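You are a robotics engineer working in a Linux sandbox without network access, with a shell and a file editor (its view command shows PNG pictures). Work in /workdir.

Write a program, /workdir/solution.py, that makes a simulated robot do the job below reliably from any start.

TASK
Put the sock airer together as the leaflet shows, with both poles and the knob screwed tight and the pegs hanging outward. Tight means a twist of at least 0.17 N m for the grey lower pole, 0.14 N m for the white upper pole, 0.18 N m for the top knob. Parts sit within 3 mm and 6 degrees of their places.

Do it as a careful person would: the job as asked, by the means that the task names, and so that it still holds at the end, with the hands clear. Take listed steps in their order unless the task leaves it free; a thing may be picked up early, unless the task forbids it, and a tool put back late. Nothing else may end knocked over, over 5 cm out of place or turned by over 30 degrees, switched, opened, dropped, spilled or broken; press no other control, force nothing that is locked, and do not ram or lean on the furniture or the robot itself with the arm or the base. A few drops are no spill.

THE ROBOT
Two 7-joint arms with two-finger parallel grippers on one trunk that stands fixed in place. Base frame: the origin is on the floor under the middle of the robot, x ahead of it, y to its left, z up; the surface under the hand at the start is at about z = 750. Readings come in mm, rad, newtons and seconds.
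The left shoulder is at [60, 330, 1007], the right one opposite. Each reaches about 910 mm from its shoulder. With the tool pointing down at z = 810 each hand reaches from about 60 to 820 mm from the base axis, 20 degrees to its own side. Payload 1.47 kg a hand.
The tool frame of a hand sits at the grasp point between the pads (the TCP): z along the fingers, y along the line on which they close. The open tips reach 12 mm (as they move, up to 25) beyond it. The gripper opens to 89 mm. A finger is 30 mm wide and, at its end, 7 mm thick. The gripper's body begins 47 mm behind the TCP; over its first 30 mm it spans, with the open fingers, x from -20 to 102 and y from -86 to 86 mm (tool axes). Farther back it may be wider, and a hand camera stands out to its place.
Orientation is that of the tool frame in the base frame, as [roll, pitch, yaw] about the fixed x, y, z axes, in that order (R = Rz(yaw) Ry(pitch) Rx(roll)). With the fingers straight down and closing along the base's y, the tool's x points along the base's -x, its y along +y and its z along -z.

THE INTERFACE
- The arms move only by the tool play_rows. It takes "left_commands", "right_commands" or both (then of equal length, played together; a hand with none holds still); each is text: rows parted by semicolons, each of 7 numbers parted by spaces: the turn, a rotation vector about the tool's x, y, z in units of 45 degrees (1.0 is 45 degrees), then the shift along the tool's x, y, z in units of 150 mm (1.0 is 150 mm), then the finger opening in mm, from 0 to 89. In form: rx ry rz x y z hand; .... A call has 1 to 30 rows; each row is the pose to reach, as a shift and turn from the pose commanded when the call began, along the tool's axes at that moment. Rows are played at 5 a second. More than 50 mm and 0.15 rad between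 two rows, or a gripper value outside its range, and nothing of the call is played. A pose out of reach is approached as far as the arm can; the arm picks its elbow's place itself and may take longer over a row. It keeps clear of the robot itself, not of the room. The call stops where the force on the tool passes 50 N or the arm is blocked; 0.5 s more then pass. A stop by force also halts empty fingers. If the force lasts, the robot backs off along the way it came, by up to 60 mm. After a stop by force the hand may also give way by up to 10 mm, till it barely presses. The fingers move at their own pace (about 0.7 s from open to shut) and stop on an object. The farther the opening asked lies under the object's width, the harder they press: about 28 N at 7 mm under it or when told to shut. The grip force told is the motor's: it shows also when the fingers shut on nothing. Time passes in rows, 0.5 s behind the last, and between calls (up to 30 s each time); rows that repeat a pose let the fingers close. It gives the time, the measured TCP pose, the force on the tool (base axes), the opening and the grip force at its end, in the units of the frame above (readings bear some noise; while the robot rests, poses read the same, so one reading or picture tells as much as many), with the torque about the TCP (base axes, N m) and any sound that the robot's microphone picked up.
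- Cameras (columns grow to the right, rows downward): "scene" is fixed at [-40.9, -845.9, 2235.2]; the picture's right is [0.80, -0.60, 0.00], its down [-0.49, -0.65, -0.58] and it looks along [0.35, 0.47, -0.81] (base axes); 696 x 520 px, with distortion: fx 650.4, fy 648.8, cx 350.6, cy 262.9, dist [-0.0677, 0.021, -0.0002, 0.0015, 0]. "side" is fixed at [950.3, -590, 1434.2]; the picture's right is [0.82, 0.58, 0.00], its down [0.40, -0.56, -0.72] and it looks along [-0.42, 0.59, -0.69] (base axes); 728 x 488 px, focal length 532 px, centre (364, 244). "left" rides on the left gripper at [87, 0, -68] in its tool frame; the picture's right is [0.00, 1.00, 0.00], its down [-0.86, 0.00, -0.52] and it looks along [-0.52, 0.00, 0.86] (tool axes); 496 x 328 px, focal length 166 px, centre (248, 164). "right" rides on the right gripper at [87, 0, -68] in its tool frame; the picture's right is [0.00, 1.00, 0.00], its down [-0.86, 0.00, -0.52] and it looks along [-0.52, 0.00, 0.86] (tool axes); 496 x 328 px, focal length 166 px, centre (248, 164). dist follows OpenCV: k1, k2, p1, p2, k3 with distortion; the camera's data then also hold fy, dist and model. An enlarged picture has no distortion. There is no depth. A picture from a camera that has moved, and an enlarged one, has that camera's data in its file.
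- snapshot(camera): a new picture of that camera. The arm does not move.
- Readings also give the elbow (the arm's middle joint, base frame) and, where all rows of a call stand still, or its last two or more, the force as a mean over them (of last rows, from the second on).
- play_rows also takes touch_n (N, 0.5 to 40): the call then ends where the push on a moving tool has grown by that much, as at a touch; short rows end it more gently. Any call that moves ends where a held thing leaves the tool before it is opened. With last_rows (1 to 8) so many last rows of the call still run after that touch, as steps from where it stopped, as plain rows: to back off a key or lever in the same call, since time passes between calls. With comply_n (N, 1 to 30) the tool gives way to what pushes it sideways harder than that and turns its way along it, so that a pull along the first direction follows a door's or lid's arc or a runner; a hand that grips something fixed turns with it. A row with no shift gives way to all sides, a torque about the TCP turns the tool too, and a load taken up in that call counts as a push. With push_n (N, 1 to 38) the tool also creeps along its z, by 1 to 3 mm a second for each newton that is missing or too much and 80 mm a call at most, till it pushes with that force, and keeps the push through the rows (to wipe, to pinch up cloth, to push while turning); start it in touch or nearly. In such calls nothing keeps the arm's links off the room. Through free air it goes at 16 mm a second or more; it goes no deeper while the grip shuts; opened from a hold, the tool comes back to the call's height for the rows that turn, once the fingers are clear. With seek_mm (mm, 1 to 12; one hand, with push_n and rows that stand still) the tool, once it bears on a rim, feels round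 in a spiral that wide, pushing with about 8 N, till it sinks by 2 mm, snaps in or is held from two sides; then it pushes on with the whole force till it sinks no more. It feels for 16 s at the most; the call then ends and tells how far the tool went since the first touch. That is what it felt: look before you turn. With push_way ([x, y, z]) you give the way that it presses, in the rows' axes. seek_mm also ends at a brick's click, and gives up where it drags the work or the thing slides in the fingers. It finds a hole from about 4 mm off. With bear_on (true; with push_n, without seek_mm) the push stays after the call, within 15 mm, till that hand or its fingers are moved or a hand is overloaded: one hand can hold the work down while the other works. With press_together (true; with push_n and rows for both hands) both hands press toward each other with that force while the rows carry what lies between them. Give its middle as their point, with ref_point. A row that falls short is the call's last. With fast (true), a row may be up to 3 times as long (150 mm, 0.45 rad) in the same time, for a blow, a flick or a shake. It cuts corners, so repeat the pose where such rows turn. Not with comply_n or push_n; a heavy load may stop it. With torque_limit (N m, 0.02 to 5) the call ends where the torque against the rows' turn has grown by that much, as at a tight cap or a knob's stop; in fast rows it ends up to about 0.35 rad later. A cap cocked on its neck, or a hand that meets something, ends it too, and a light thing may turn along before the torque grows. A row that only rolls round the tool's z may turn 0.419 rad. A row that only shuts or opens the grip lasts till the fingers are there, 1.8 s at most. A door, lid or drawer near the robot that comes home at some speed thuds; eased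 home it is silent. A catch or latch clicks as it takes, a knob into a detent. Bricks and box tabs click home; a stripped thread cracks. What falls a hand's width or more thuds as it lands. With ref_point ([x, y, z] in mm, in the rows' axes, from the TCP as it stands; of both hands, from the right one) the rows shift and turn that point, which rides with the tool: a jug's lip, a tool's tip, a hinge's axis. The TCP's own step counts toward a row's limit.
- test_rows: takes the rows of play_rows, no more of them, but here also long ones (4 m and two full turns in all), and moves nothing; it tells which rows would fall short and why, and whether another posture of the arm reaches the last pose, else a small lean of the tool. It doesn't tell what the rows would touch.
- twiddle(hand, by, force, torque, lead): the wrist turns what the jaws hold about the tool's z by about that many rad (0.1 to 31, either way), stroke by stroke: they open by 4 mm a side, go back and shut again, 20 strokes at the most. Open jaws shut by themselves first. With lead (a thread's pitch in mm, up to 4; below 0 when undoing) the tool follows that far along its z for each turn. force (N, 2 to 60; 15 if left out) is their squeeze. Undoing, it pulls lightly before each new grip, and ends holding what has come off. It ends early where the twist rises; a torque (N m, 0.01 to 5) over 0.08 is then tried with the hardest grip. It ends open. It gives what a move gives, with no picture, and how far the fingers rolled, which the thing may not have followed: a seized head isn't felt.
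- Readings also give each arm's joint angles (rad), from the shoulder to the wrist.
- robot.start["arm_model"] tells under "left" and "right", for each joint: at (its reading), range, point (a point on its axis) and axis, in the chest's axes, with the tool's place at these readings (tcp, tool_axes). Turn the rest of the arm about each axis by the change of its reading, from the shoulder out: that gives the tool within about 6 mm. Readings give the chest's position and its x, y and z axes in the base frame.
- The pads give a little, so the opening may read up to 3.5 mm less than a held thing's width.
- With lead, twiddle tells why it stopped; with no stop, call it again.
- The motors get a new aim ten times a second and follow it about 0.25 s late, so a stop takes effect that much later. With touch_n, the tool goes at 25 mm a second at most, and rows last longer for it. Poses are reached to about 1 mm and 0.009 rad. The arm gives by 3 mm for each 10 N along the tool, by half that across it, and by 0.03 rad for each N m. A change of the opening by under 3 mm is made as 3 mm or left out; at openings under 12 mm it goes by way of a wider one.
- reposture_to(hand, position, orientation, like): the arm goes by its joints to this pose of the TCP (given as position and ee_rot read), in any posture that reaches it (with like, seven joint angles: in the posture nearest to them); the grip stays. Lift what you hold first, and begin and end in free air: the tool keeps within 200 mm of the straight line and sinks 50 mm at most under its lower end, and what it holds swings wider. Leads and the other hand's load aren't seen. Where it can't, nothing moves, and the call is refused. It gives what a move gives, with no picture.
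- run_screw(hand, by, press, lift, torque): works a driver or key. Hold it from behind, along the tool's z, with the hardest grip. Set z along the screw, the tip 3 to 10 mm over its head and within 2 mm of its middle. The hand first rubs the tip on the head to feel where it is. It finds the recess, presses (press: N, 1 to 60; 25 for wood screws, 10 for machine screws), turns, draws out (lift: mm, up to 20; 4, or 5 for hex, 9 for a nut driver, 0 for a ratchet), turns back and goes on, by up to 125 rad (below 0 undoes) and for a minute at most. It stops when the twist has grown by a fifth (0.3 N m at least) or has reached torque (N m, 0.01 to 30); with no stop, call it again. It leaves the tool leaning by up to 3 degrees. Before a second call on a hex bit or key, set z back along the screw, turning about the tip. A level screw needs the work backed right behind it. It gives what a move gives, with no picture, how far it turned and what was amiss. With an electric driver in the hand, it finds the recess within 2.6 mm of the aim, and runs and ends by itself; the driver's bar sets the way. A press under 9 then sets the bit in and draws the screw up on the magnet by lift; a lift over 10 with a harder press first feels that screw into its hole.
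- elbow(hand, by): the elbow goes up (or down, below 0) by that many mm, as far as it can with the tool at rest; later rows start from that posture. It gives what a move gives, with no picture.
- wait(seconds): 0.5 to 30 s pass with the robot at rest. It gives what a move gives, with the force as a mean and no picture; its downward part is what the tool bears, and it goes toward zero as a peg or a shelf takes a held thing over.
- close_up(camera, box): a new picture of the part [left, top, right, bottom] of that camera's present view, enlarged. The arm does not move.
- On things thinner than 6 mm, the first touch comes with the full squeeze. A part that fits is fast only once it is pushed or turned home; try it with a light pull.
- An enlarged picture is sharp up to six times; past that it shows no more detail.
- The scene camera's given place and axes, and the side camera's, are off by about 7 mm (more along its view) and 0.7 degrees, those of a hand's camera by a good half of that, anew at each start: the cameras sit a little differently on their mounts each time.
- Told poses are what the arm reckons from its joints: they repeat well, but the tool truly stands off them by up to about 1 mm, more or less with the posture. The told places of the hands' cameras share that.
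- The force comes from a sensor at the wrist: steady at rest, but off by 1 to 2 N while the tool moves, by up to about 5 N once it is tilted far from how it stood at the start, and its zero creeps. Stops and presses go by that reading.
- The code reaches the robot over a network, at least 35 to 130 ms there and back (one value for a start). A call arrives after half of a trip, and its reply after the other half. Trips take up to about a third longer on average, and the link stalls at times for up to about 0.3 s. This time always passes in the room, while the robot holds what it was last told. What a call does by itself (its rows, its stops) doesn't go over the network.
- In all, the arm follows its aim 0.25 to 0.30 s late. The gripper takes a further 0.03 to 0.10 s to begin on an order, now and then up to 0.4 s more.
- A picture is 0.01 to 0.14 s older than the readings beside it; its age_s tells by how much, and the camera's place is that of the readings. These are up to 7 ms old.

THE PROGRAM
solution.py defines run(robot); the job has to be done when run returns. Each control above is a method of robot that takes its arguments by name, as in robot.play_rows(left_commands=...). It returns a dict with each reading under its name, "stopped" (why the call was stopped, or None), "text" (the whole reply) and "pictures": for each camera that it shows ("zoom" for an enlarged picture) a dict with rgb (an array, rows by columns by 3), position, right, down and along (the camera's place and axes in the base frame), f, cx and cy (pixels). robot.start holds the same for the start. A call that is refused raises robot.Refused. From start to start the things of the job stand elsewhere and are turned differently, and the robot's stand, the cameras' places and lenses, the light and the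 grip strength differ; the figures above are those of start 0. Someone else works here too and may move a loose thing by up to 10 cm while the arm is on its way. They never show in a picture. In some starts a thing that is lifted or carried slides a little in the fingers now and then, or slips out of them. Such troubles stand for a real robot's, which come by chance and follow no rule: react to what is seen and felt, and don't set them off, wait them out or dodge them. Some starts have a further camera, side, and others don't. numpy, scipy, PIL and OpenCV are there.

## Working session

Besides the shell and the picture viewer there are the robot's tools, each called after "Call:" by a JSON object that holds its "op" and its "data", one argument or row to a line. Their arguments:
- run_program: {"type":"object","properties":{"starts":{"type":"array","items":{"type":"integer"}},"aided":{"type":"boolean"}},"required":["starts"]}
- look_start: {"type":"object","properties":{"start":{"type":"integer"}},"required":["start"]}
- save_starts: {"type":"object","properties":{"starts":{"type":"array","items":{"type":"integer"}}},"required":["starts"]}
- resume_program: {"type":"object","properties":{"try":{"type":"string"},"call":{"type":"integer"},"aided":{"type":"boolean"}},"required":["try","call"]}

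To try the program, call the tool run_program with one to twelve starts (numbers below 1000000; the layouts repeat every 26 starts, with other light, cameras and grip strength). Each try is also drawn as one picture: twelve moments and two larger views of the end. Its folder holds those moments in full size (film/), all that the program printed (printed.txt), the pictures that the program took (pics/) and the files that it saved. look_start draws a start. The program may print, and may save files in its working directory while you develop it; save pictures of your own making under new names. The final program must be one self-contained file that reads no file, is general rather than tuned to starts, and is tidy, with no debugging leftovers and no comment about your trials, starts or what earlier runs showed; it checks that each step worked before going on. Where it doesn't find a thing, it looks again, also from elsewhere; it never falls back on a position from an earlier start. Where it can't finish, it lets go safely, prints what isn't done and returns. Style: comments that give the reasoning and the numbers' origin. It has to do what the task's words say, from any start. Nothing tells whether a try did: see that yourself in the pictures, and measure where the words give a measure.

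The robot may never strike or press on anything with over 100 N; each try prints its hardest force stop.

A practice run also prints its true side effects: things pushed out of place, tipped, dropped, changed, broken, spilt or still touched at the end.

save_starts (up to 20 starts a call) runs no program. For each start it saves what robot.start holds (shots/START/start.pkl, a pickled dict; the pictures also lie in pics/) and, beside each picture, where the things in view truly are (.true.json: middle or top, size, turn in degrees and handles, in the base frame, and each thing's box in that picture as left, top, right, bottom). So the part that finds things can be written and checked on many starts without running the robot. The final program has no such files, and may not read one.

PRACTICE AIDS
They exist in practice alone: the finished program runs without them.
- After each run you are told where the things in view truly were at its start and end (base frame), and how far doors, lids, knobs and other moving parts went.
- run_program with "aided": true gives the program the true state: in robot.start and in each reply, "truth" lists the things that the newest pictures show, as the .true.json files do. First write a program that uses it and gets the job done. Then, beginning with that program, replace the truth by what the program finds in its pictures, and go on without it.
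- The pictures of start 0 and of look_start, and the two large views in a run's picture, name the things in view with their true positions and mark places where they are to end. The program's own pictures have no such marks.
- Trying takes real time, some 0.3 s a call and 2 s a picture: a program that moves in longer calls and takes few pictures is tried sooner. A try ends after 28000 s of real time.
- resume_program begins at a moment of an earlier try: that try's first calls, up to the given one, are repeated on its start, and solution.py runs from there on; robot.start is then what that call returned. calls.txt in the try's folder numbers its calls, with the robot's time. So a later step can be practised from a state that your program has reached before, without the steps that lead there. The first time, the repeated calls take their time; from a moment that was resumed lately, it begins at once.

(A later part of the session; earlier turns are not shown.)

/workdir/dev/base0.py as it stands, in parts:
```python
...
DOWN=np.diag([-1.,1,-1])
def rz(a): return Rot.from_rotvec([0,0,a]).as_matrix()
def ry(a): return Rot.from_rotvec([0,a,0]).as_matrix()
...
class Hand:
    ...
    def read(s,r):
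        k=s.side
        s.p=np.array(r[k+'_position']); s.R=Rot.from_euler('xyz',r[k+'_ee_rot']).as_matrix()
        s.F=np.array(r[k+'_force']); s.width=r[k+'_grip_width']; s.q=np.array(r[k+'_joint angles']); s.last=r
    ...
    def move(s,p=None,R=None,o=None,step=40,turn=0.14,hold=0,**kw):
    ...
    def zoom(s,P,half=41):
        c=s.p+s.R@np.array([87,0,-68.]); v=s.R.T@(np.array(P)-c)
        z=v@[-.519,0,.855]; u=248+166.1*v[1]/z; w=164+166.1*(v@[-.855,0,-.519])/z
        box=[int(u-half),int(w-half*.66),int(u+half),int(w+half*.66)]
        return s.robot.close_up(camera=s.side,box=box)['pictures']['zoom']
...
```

View /workdir/pics/a.png

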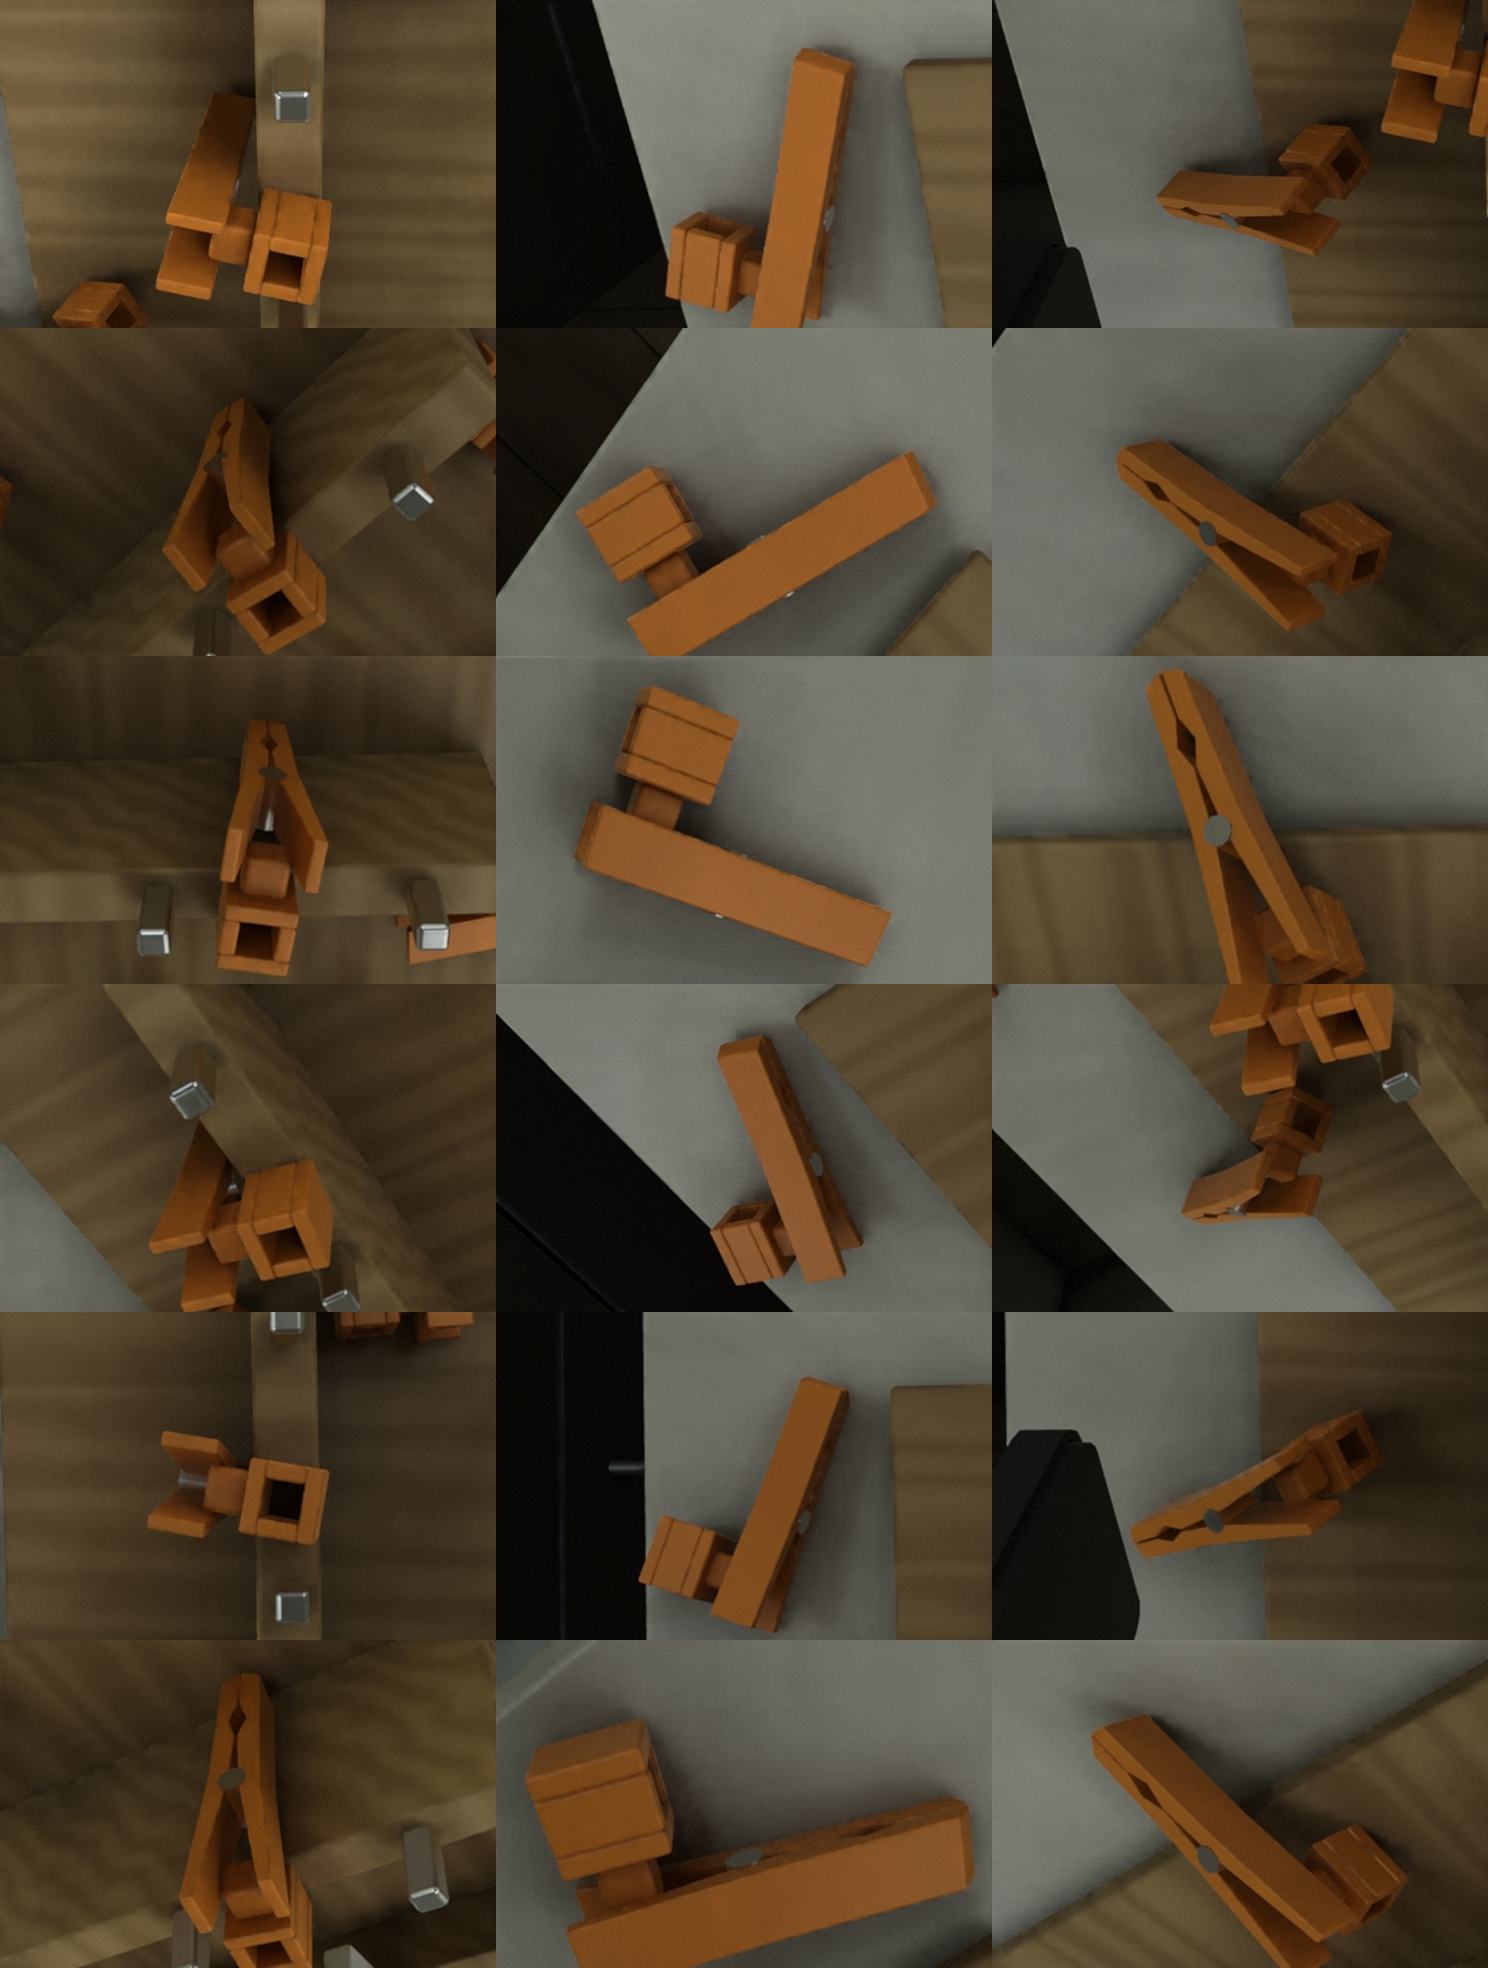

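View /workdir/pics/b.png

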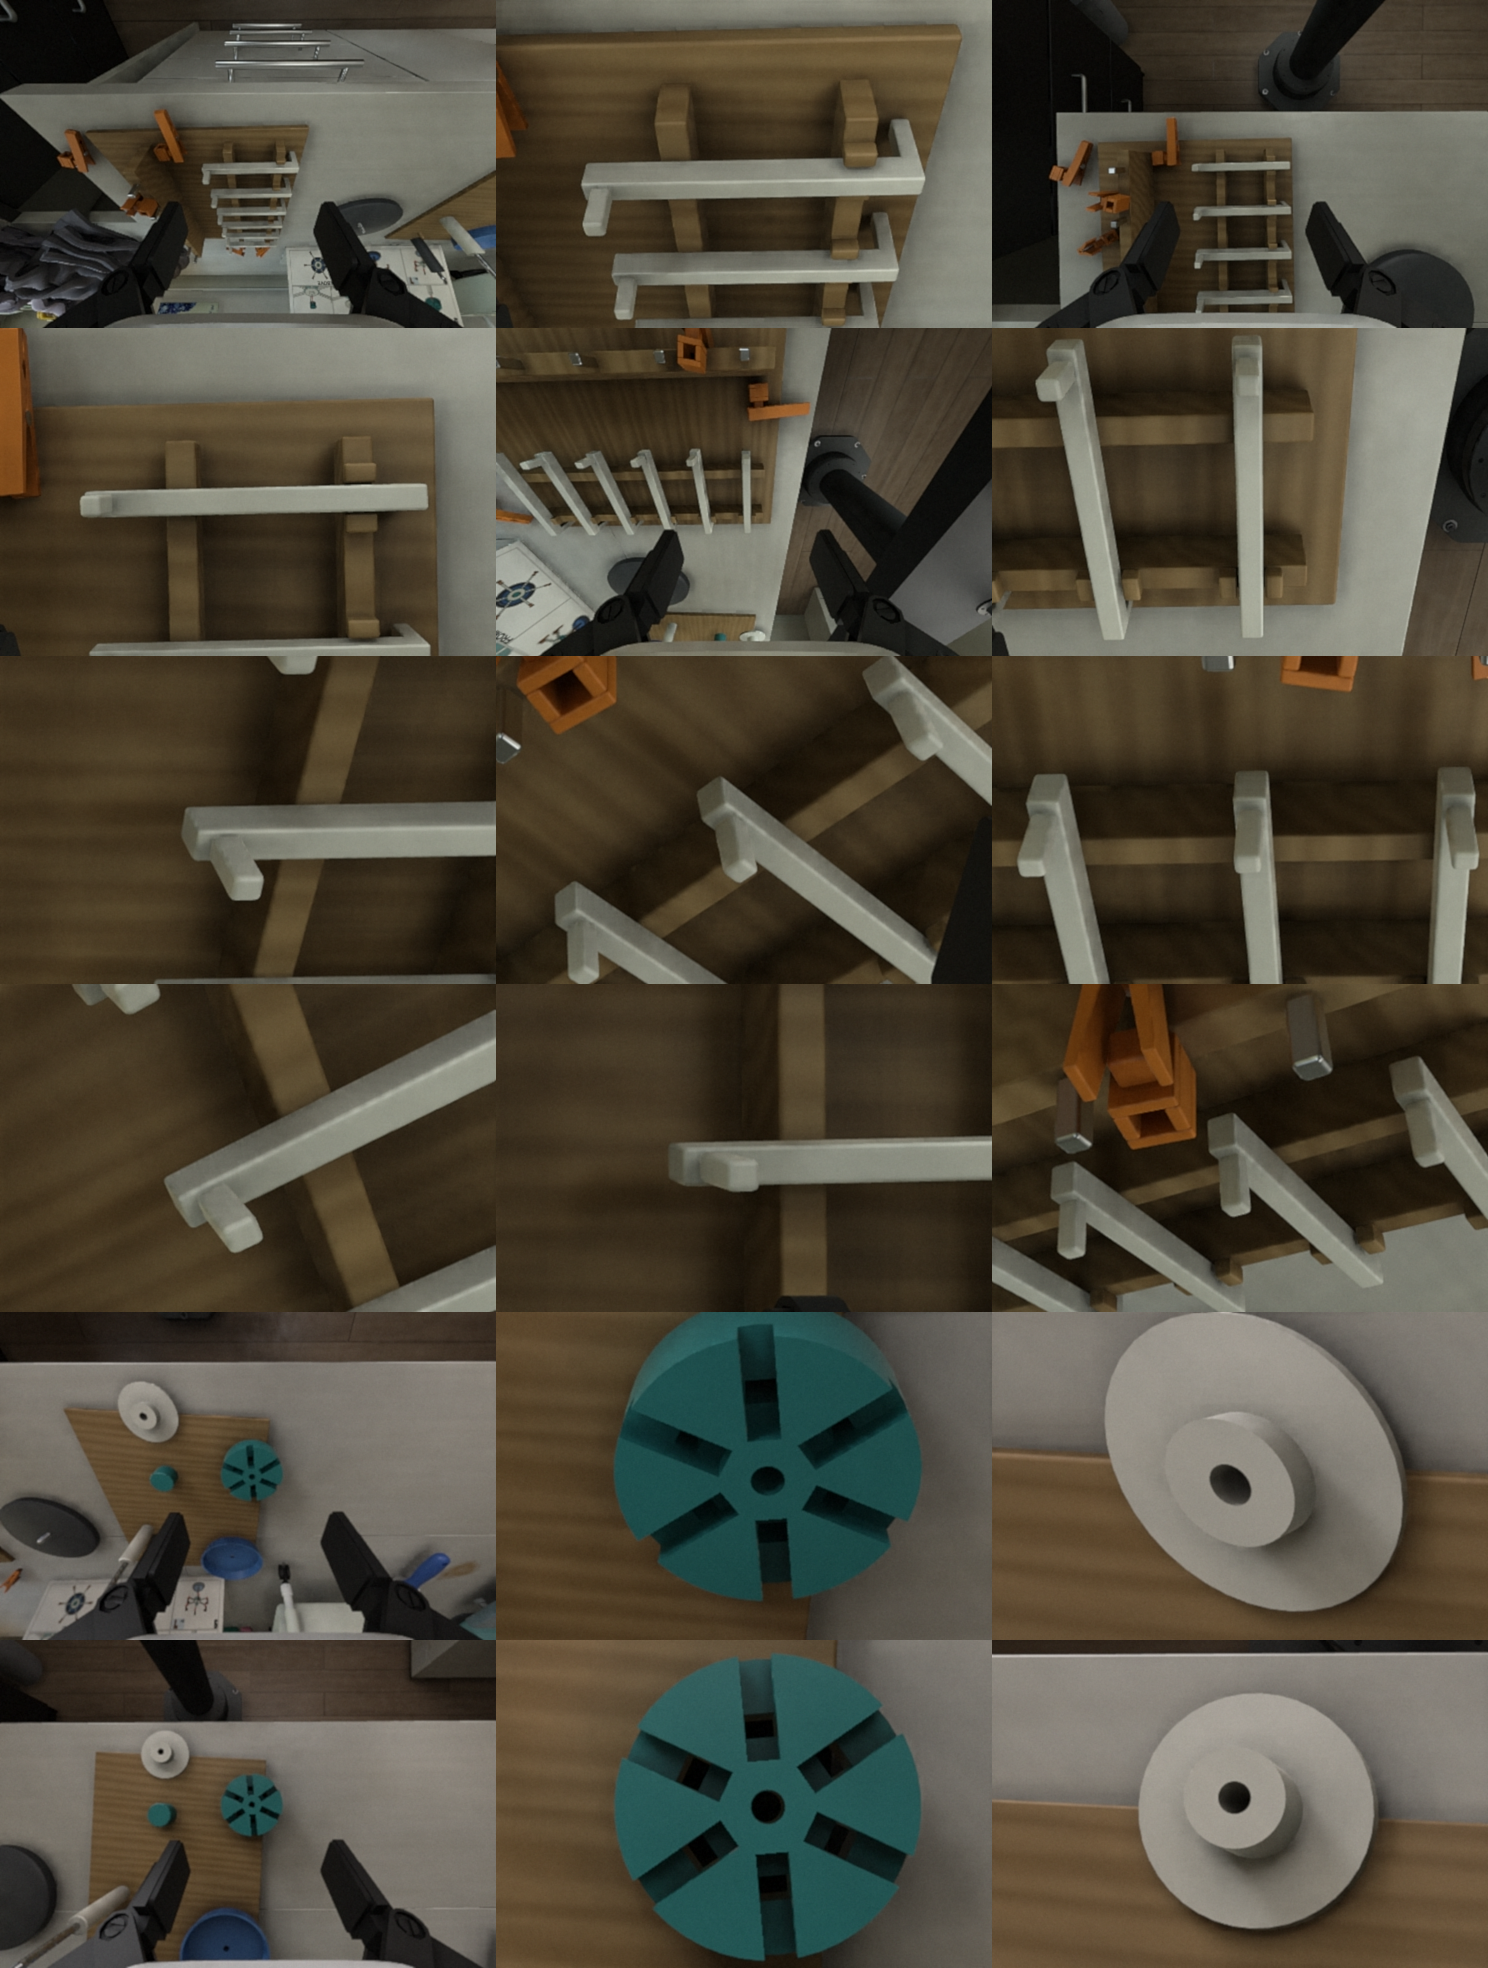

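```bash
cd /workdir; cat > dev/kin0.py <<'EOF'
def rotv(w):
    return cv2.Rodrigues(np.asarray(w,float))[0]
def logr(R): return Rot.from_matrix(R).as_rotvec()
class Kin:
    def __init__(s,start,side):
        m=start['arm_model'][side]; C=np.array(start['chest axes']).T; c=np.array(start['chest position'])
        s.at=np.array(m['at']); s.lo,s.hi=np.array(m['range']).T
        s.pt=np.array(m['point'])@C.T+c; s.ax=np.array(m['axis'])@C.T; s.ax/=np.linalg.norm(s.ax,axis=1)[:,None]
        s.tcp=C@m['tcp']+c; s.R0=Rot.from_matrix(C@np.array(m['tool_axes']).T).as_matrix()
    def fk(s,q):
        R=np.eye(3); t=np.zeros(3); P=np.empty((7,3)); A=np.empty((7,3))
        for i in range(7):
            P[i]=R@s.pt[i]+t; A[i]=R@s.ax[i]
            R=R@rotv(s.ax[i]*(q[i]-s.at[i])); t=P[i]-R@s.pt[i]
        return R@s.tcp+t,R@s.R0,P,A
    def ik(s,p,R,q,W=np.ones(7),n=60):
        q=np.array(q,float)
        for _ in range(n):
            a,b,P,A=s.fk(q); e=np.r_[(p-a)/300,logr(R@b.T)]
            if np.abs(e).max()<1e-4: return q
            J=np.vstack([np.cross(A,a-P).T/300,A.T])*W
            d=W*(J.T@np.linalg.solve(J@J.T+1e-3*np.eye(6),e)); q=q+d*min(1,.4/np.abs(d).max())
        return None
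    def canon(s,p,R):
        v=p-R[:,2]*200-s.pt[0]; az=np.arctan2(v[1],v[0])*s.ax[0][2]
        q=s.ik(p,R,[az,0.1,0,1.9,0,1.2,0],np.array([1,1,0,1,1,1,1.]))
        if q is not None: q[6]=(q[6]+np.pi)%(2*np.pi)-np.pi
        return q
def repo(H,p,R):
    K=Kin(H.robot.start,H.side); p=np.array(p,float); q=K.canon(p,R); t=time.time(); c=H.last['clock']; q0=H.q
    try: r=H.robot.reposture_to(hand=H.side,position=list(p),orientation=list(Rot.from_matrix(R).as_euler('xyz')),like=list(q))
    except H.robot.Refused as e:
        print('refused',e,q); return
    H.read(r); H.cp,H.cR=p,R
    print('repo %.1fs'%(time.time()-t),'clock',r['clock'],'dq %.2f'%np.abs(q-q0).max(),q,H.q,H.p-p,logr(R.T@H.R)/D,'fk err',K.fk(H.q)[0]-H.p,[l for l in r['text'].split('\n') if not l.startswith(('left_','right_','chest','clock'))])
def lookpose(P,dist,yaw=0,tilt=0):
    R=rz(yaw*D)@DOWN@ry(tilt*D); a=R@np.array([-.519,0,.855]); c=np.array(P)-a*dist
    return c-R@np.array([87,0,-68.]),R
EOF
cat > /tmp/k.py <<'EOF'
exec(open('dev/base0.py').read()); exec(open('dev/kin0.py').read())
for i in range(13):
    S=pickle.load(open(f'shots/{i}/start.pkl','rb'))
    print(i,S['left_joint angles'],S['right_joint angles'],S['left_ee_rot'],S['right_ee_rot'],list(S['pictures']))
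    for side in ['left','right']:
        K=Kin(S,side)
        if i<2:
            p,R,P,A=K.fk(np.zeros(7)); print(p,R.ravel(),P.ravel(),A.ravel())
        c=S['pictures'][side]; R=Rot.from_euler('xyz',S[side+'_ee_rot']).as_matrix()
        print('    cam',R.T@(c['position']-S[side+'_position']),(R.T@c['along']).round(4).tolist())
EOF
python3 /tmp/k.py
cat > dev/t.py <<'EOF'
def run(robot):
    print('wall',time.time())
    L=Hand(robot,'left'); Rr=Hand(robot,'right')
    data=[]
    def shot(H,Ps,half=41,tag=''):
        d=dict(side=H.side,p=H.p,R=H.R,q=H.q,w=H.width,pics=[],tag=tag,r={k:v for k,v in H.robot.wait(seconds=0.5).items()})
        for P in Ps: d['pics'].append(H.zoom(P,half))
        data.append(d)
    for H,sg in ((L,1),(Rr,-1)):
        H.move(H.cp+[0,0,1100-H.cp[2]])
        repo(H,[450,300*sg,1100],rz(90*D*sg)@DOWN)
    for d in [[0,0,0],[.3,0,0],[.3,0,0],[.3,0,0],[-.3,0,0],[-.3,0,0],[-.3,0,0],[0,.5,0],[0,-.5,0],[0,0,-2],[0,0,-2],[0,0,-20],[0,0,0],[0,0,0]]:
        Rr.move(Rr.cp+d)
    repo(Rr,[450,-300,1100],rz(180*D)@DOWN)
    repo(Rr,[500,-100,1000],rz(180*D)@DOWN)
    # left looks at right gripper sideways
    Rl=rz(-90*D)@DOWN@ry(-45*D)
    repo(L,[500,130,1080],Rl)
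    for yaw in (180,90,135):
        repo(Rr,[500,-100,1000],rz(yaw*D)@DOWN)
        for o in (89,40,0):
            Rr.move(o=o)
            shot(L,[[500,-100,1020]],80,('grip',yaw,o))
            if o==89: shot(L,[[500,-100,1080]],170,('gripw',yaw,o))
    pickle.dump(data,open('data.pkl','wb'))
    print('wall',time.time())
EOF
cat dev/base0.py dev/kin0.py dev/t.py > solution.py
```

```text
0 [1.651, -0.454, -1.22, 2.066, -0.445, 1.271, -2.534] [1.421, -0.511, -0.81, 2.012, -0.365, 1.504, -2.435] [3.142, 0.0, -3.142] [3.142, 0.0, 3.141] ['scene', 'right', 'left', 'side']
[ -41.07  329.99 1889.55] [-1. -0. -0.  0. -1.  0. -0.  0.  1.] [  59.97  329.99 1007.2    59.97  329.99 1007.2    59.98  330.01 1300.24  112.43  330.03 1300.25   34.95  330.13 1642.8    34.95  330.13 1642.8   -41.06
  330.05 1739.75] [ 0.  0. -1.  0.  1.  0.  0. -0. -1.  0.  1. -0.  0. -0. -1.  0.  1. -0.  0. -0. -1.]
    cam [ 86.7   -0.06 -66.8 ] [-0.5192, -0.0004, 0.8547]
[ -41.08 -329.85 1889.63] [-1. -0. -0.  0. -1.  0. -0.  0.  1.] [  59.83 -330.01 1007.2    59.83 -330.01 1007.2    59.81 -330.06 1300.2   112.28 -330.01 1300.23   34.81 -329.98 1642.8    34.81 -329.98 1642.8   -41.13
 -329.9  1739.83] [ 0.  0.  1.  0.  1.  0. -0.  0.  1.  0.  1. -0.  0.  0.  1.  0.  1. -0. -0.  0.  1.]
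    cam [ 86.9   -0.48 -67.6 ] [-0.5192, -0.0, 0.8546]
1 [0.766, -0.3, -0.124, 2.059, -0.037, 1.382, -2.485] [1.403, -0.539, -0.796, 2.03, -0.377, 1.511, -2.435] [3.141, 0.0, -3.14] [-3.141, 0.0, 3.141] ['scene', 'right', 'left', 'side']
[ -40.6   330.17 1889.22] [-1. -0.  0.  0. -1. -0.  0. -0.  1.] [  60.27  330.09 1007.     60.27  330.09 1007.     60.24  330.09 1299.97  112.78  330.11 1300.02   35.34  330.1  1642.48   35.34  330.1  1642.48  -40.63
  330.13 1739.42] [ 0.  0. -1.  0.  1.  0.  0.  0. -1.  0.  1. -0. -0. -0. -1.  0.  1.  0. -0.  0. -1.]
    cam [ 86.4    0.08 -67.5 ] [-0.5182, 0.0005, 0.8552]
[ -40.73 -329.95 1889.36] [-1. -0.  0.  0. -1.  0.  0.  0.  1.] [  60.13 -329.91 1007.     60.13 -329.91 1007.     60.17 -329.93 1299.97  112.64 -329.92 1300.     35.18 -329.9  1642.54   35.18 -329.9  1642.54  -40.77
 -329.89 1739.56] [ 0.  0.  1.  0.  1.  0. -0.  0.  1.  0.  1. -0.  0.  0.  1.  0.  1. -0.  0.  0.  1.]
    cam [ 86.2   -0.69 -67.8 ] [-0.5194, 0.0012, 0.8546]
2 [0.499, -0.07, 0.037, 1.937, 0.003, 1.274, -2.604] [-1.049, -0.492, 0.756, 2.07, 0.332, 1.452, 2.74] [3.142, -0.002, -3.14] [-3.141, -0.002, -3.138] ['scene', 'right', 'left', 'side']
    cam [ 86.53   0.11 -67.13] [-0.5178, 0.001, 0.8556]
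    cam [ 87.03   0.27 -67.43] [-0.5176, 0.0014, 0.8557]
3 [0.571, -0.14, 0.14, 1.944, 0.019, 1.335, -2.436] [1.035, -0.705, -0.668, 2.18, -0.414, 1.552, -2.641] [-3.142, 0.0, 3.141] [3.141, 0.0, 3.141] ['scene', 'right', 'left', 'side']
    cam [ 86.1    0.18 -67.  ] [-0.518, -0.0005, 0.8554]
    cam [ 86.6    0.89 -67.6 ] [-0.5182, 0.0002, 0.8553]
4 [0.679, -0.286, -0.045, 1.977, -0.012, 1.45, -2.505] [1.204, -0.534, -1.002, 2.124, -0.454, 1.349, -2.761] [3.142, 0.0, -3.141] [-3.141, 0.0, 3.142] ['scene', 'right', 'left', 'side']
    cam [ 86.4    0.02 -67.2 ] [-0.5168, -0.0001, 0.8561]
    cam [ 86.     0.59 -67.6 ] [-0.517, 0.0001, 0.856]
5 [0.482, -0.086, 0.047, 1.913, 0.003, 1.314, -2.615] [-1.127, -0.675, 0.782, 2.094, 0.457, 1.564, 2.672] [3.141, 0.0, -3.142] [3.142, 0.002, 3.14] ['scene', 'right', 'left', 'side']
    cam [ 86.9   0.5 -67.2] [-0.5164, -0.0016, 0.8563]
    cam [ 87.16  -0.57 -67.67] [-0.5155, -0.0002, 0.8569]
6 [0.257, 0.063, 0.274, 1.805, -0.017, 1.276, -2.608] [1.227, -0.567, -0.955, 2.21, -0.469, 1.316, -2.66] [3.142, 0.0, 3.14] [-3.141, -0.002, -3.141] ['scene', 'right', 'left', 'side']
    cam [ 86.8    0.23 -67.1 ] [-0.5168, -0.0002, 0.8561]
    cam [ 86.94  -0.09 -67.83] [-0.5163, -0.0001, 0.8564]
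7 [1.48, -0.578, -1.084, 2.138, -0.52, 1.333, -2.538] [-0.466, 0.131, -0.267, 1.674, 0.035, 1.34, 2.403] [3.141, 0.0, 3.14] [3.142, 0.0, -3.142] ['scene', 'right', 'left', 'side']
    cam [ 87.1   0.  -67. ] [-0.5191, -0.0008, 0.8547]
    cam [ 86.9   -0.66 -67.6 ] [-0.5188, 0.0002, 0.8549]
8 [1.072, -0.559, -0.415, 2.124, -0.211, 1.538, -2.421] [1.454, -0.314, -0.871, 2.019, -0.246, 1.337, -2.475] [-3.14, -0.003, 3.141] [-3.14, 0.0, 3.14] ['scene', 'right', 'left', 'side']
    cam [ 86.6   -0.46 -67.14] [-0.5168, -0.0005, 0.8562]
    cam [ 86.2   -0.05 -67.7 ] [-0.5169, 0.0001, 0.8561]
9 [0.48, -0.094, 0.042, 1.915, 0.005, 1.321, -2.62] [-1.171, -0.564, 0.885, 2.079, 0.429, 1.454, 2.717] [-3.141, 0.0, -3.142] [3.141, 0.002, -3.14] ['scene', 'right', 'left', 'side']
    cam [ 87.     0.02 -66.9 ] [-0.5182, -0.0007, 0.8553]
    cam [ 86.77  -0.62 -67.47] [-0.5175, -0.0005, 0.8557]
10 [0.693, -0.246, -0.243, 2.093, -0.059, 1.288, -2.669] [1.436, -0.487, -0.822, 2.0, -0.351, 1.494, -2.436] [-3.14, 0.0, 3.141] [3.141, 0.0, 3.14] ['scene', 'right', 'left', 'side']
    cam [ 86.4   -0.26 -67.4 ] [-0.5168, 0.0018, 0.8561]
    cam [ 86.1   0.3 -67.6] [-0.5167, 0.0011, 0.8563]
11 [0.696, -0.223, -0.237, 2.086, -0.054, 1.276, -2.66] [1.297, -0.759, -0.695, 2.098, -0.459, 1.663, -2.433] [3.141, -0.002, 3.141] [-3.141, -0.002, -3.142] ['scene', 'right', 'left', 'side']
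    cam [ 86.43   0.09 -67.13] [-0.5176, 0.0014, 0.8557]
    cam [ 86.74   0.52 -67.73] [-0.518, 0.0011, 0.8554]
12 [0.752, -0.131, -0.028, 1.81, -0.003, 1.461, -2.417] [-0.581, -0.286, -0.349, 2.093, -0.099, 1.319, 2.25] [-3.141, 0.0, -3.141] [-3.14, 0.002, 3.14] ['scene', 'right', 'left', 'side']
    cam [ 86.5   -0.09 -67.  ] [-0.5173, -0.0005, 0.8558]
    cam [ 85.76  -0.15 -67.97] [-0.516, 0.0009, 0.8566]
```

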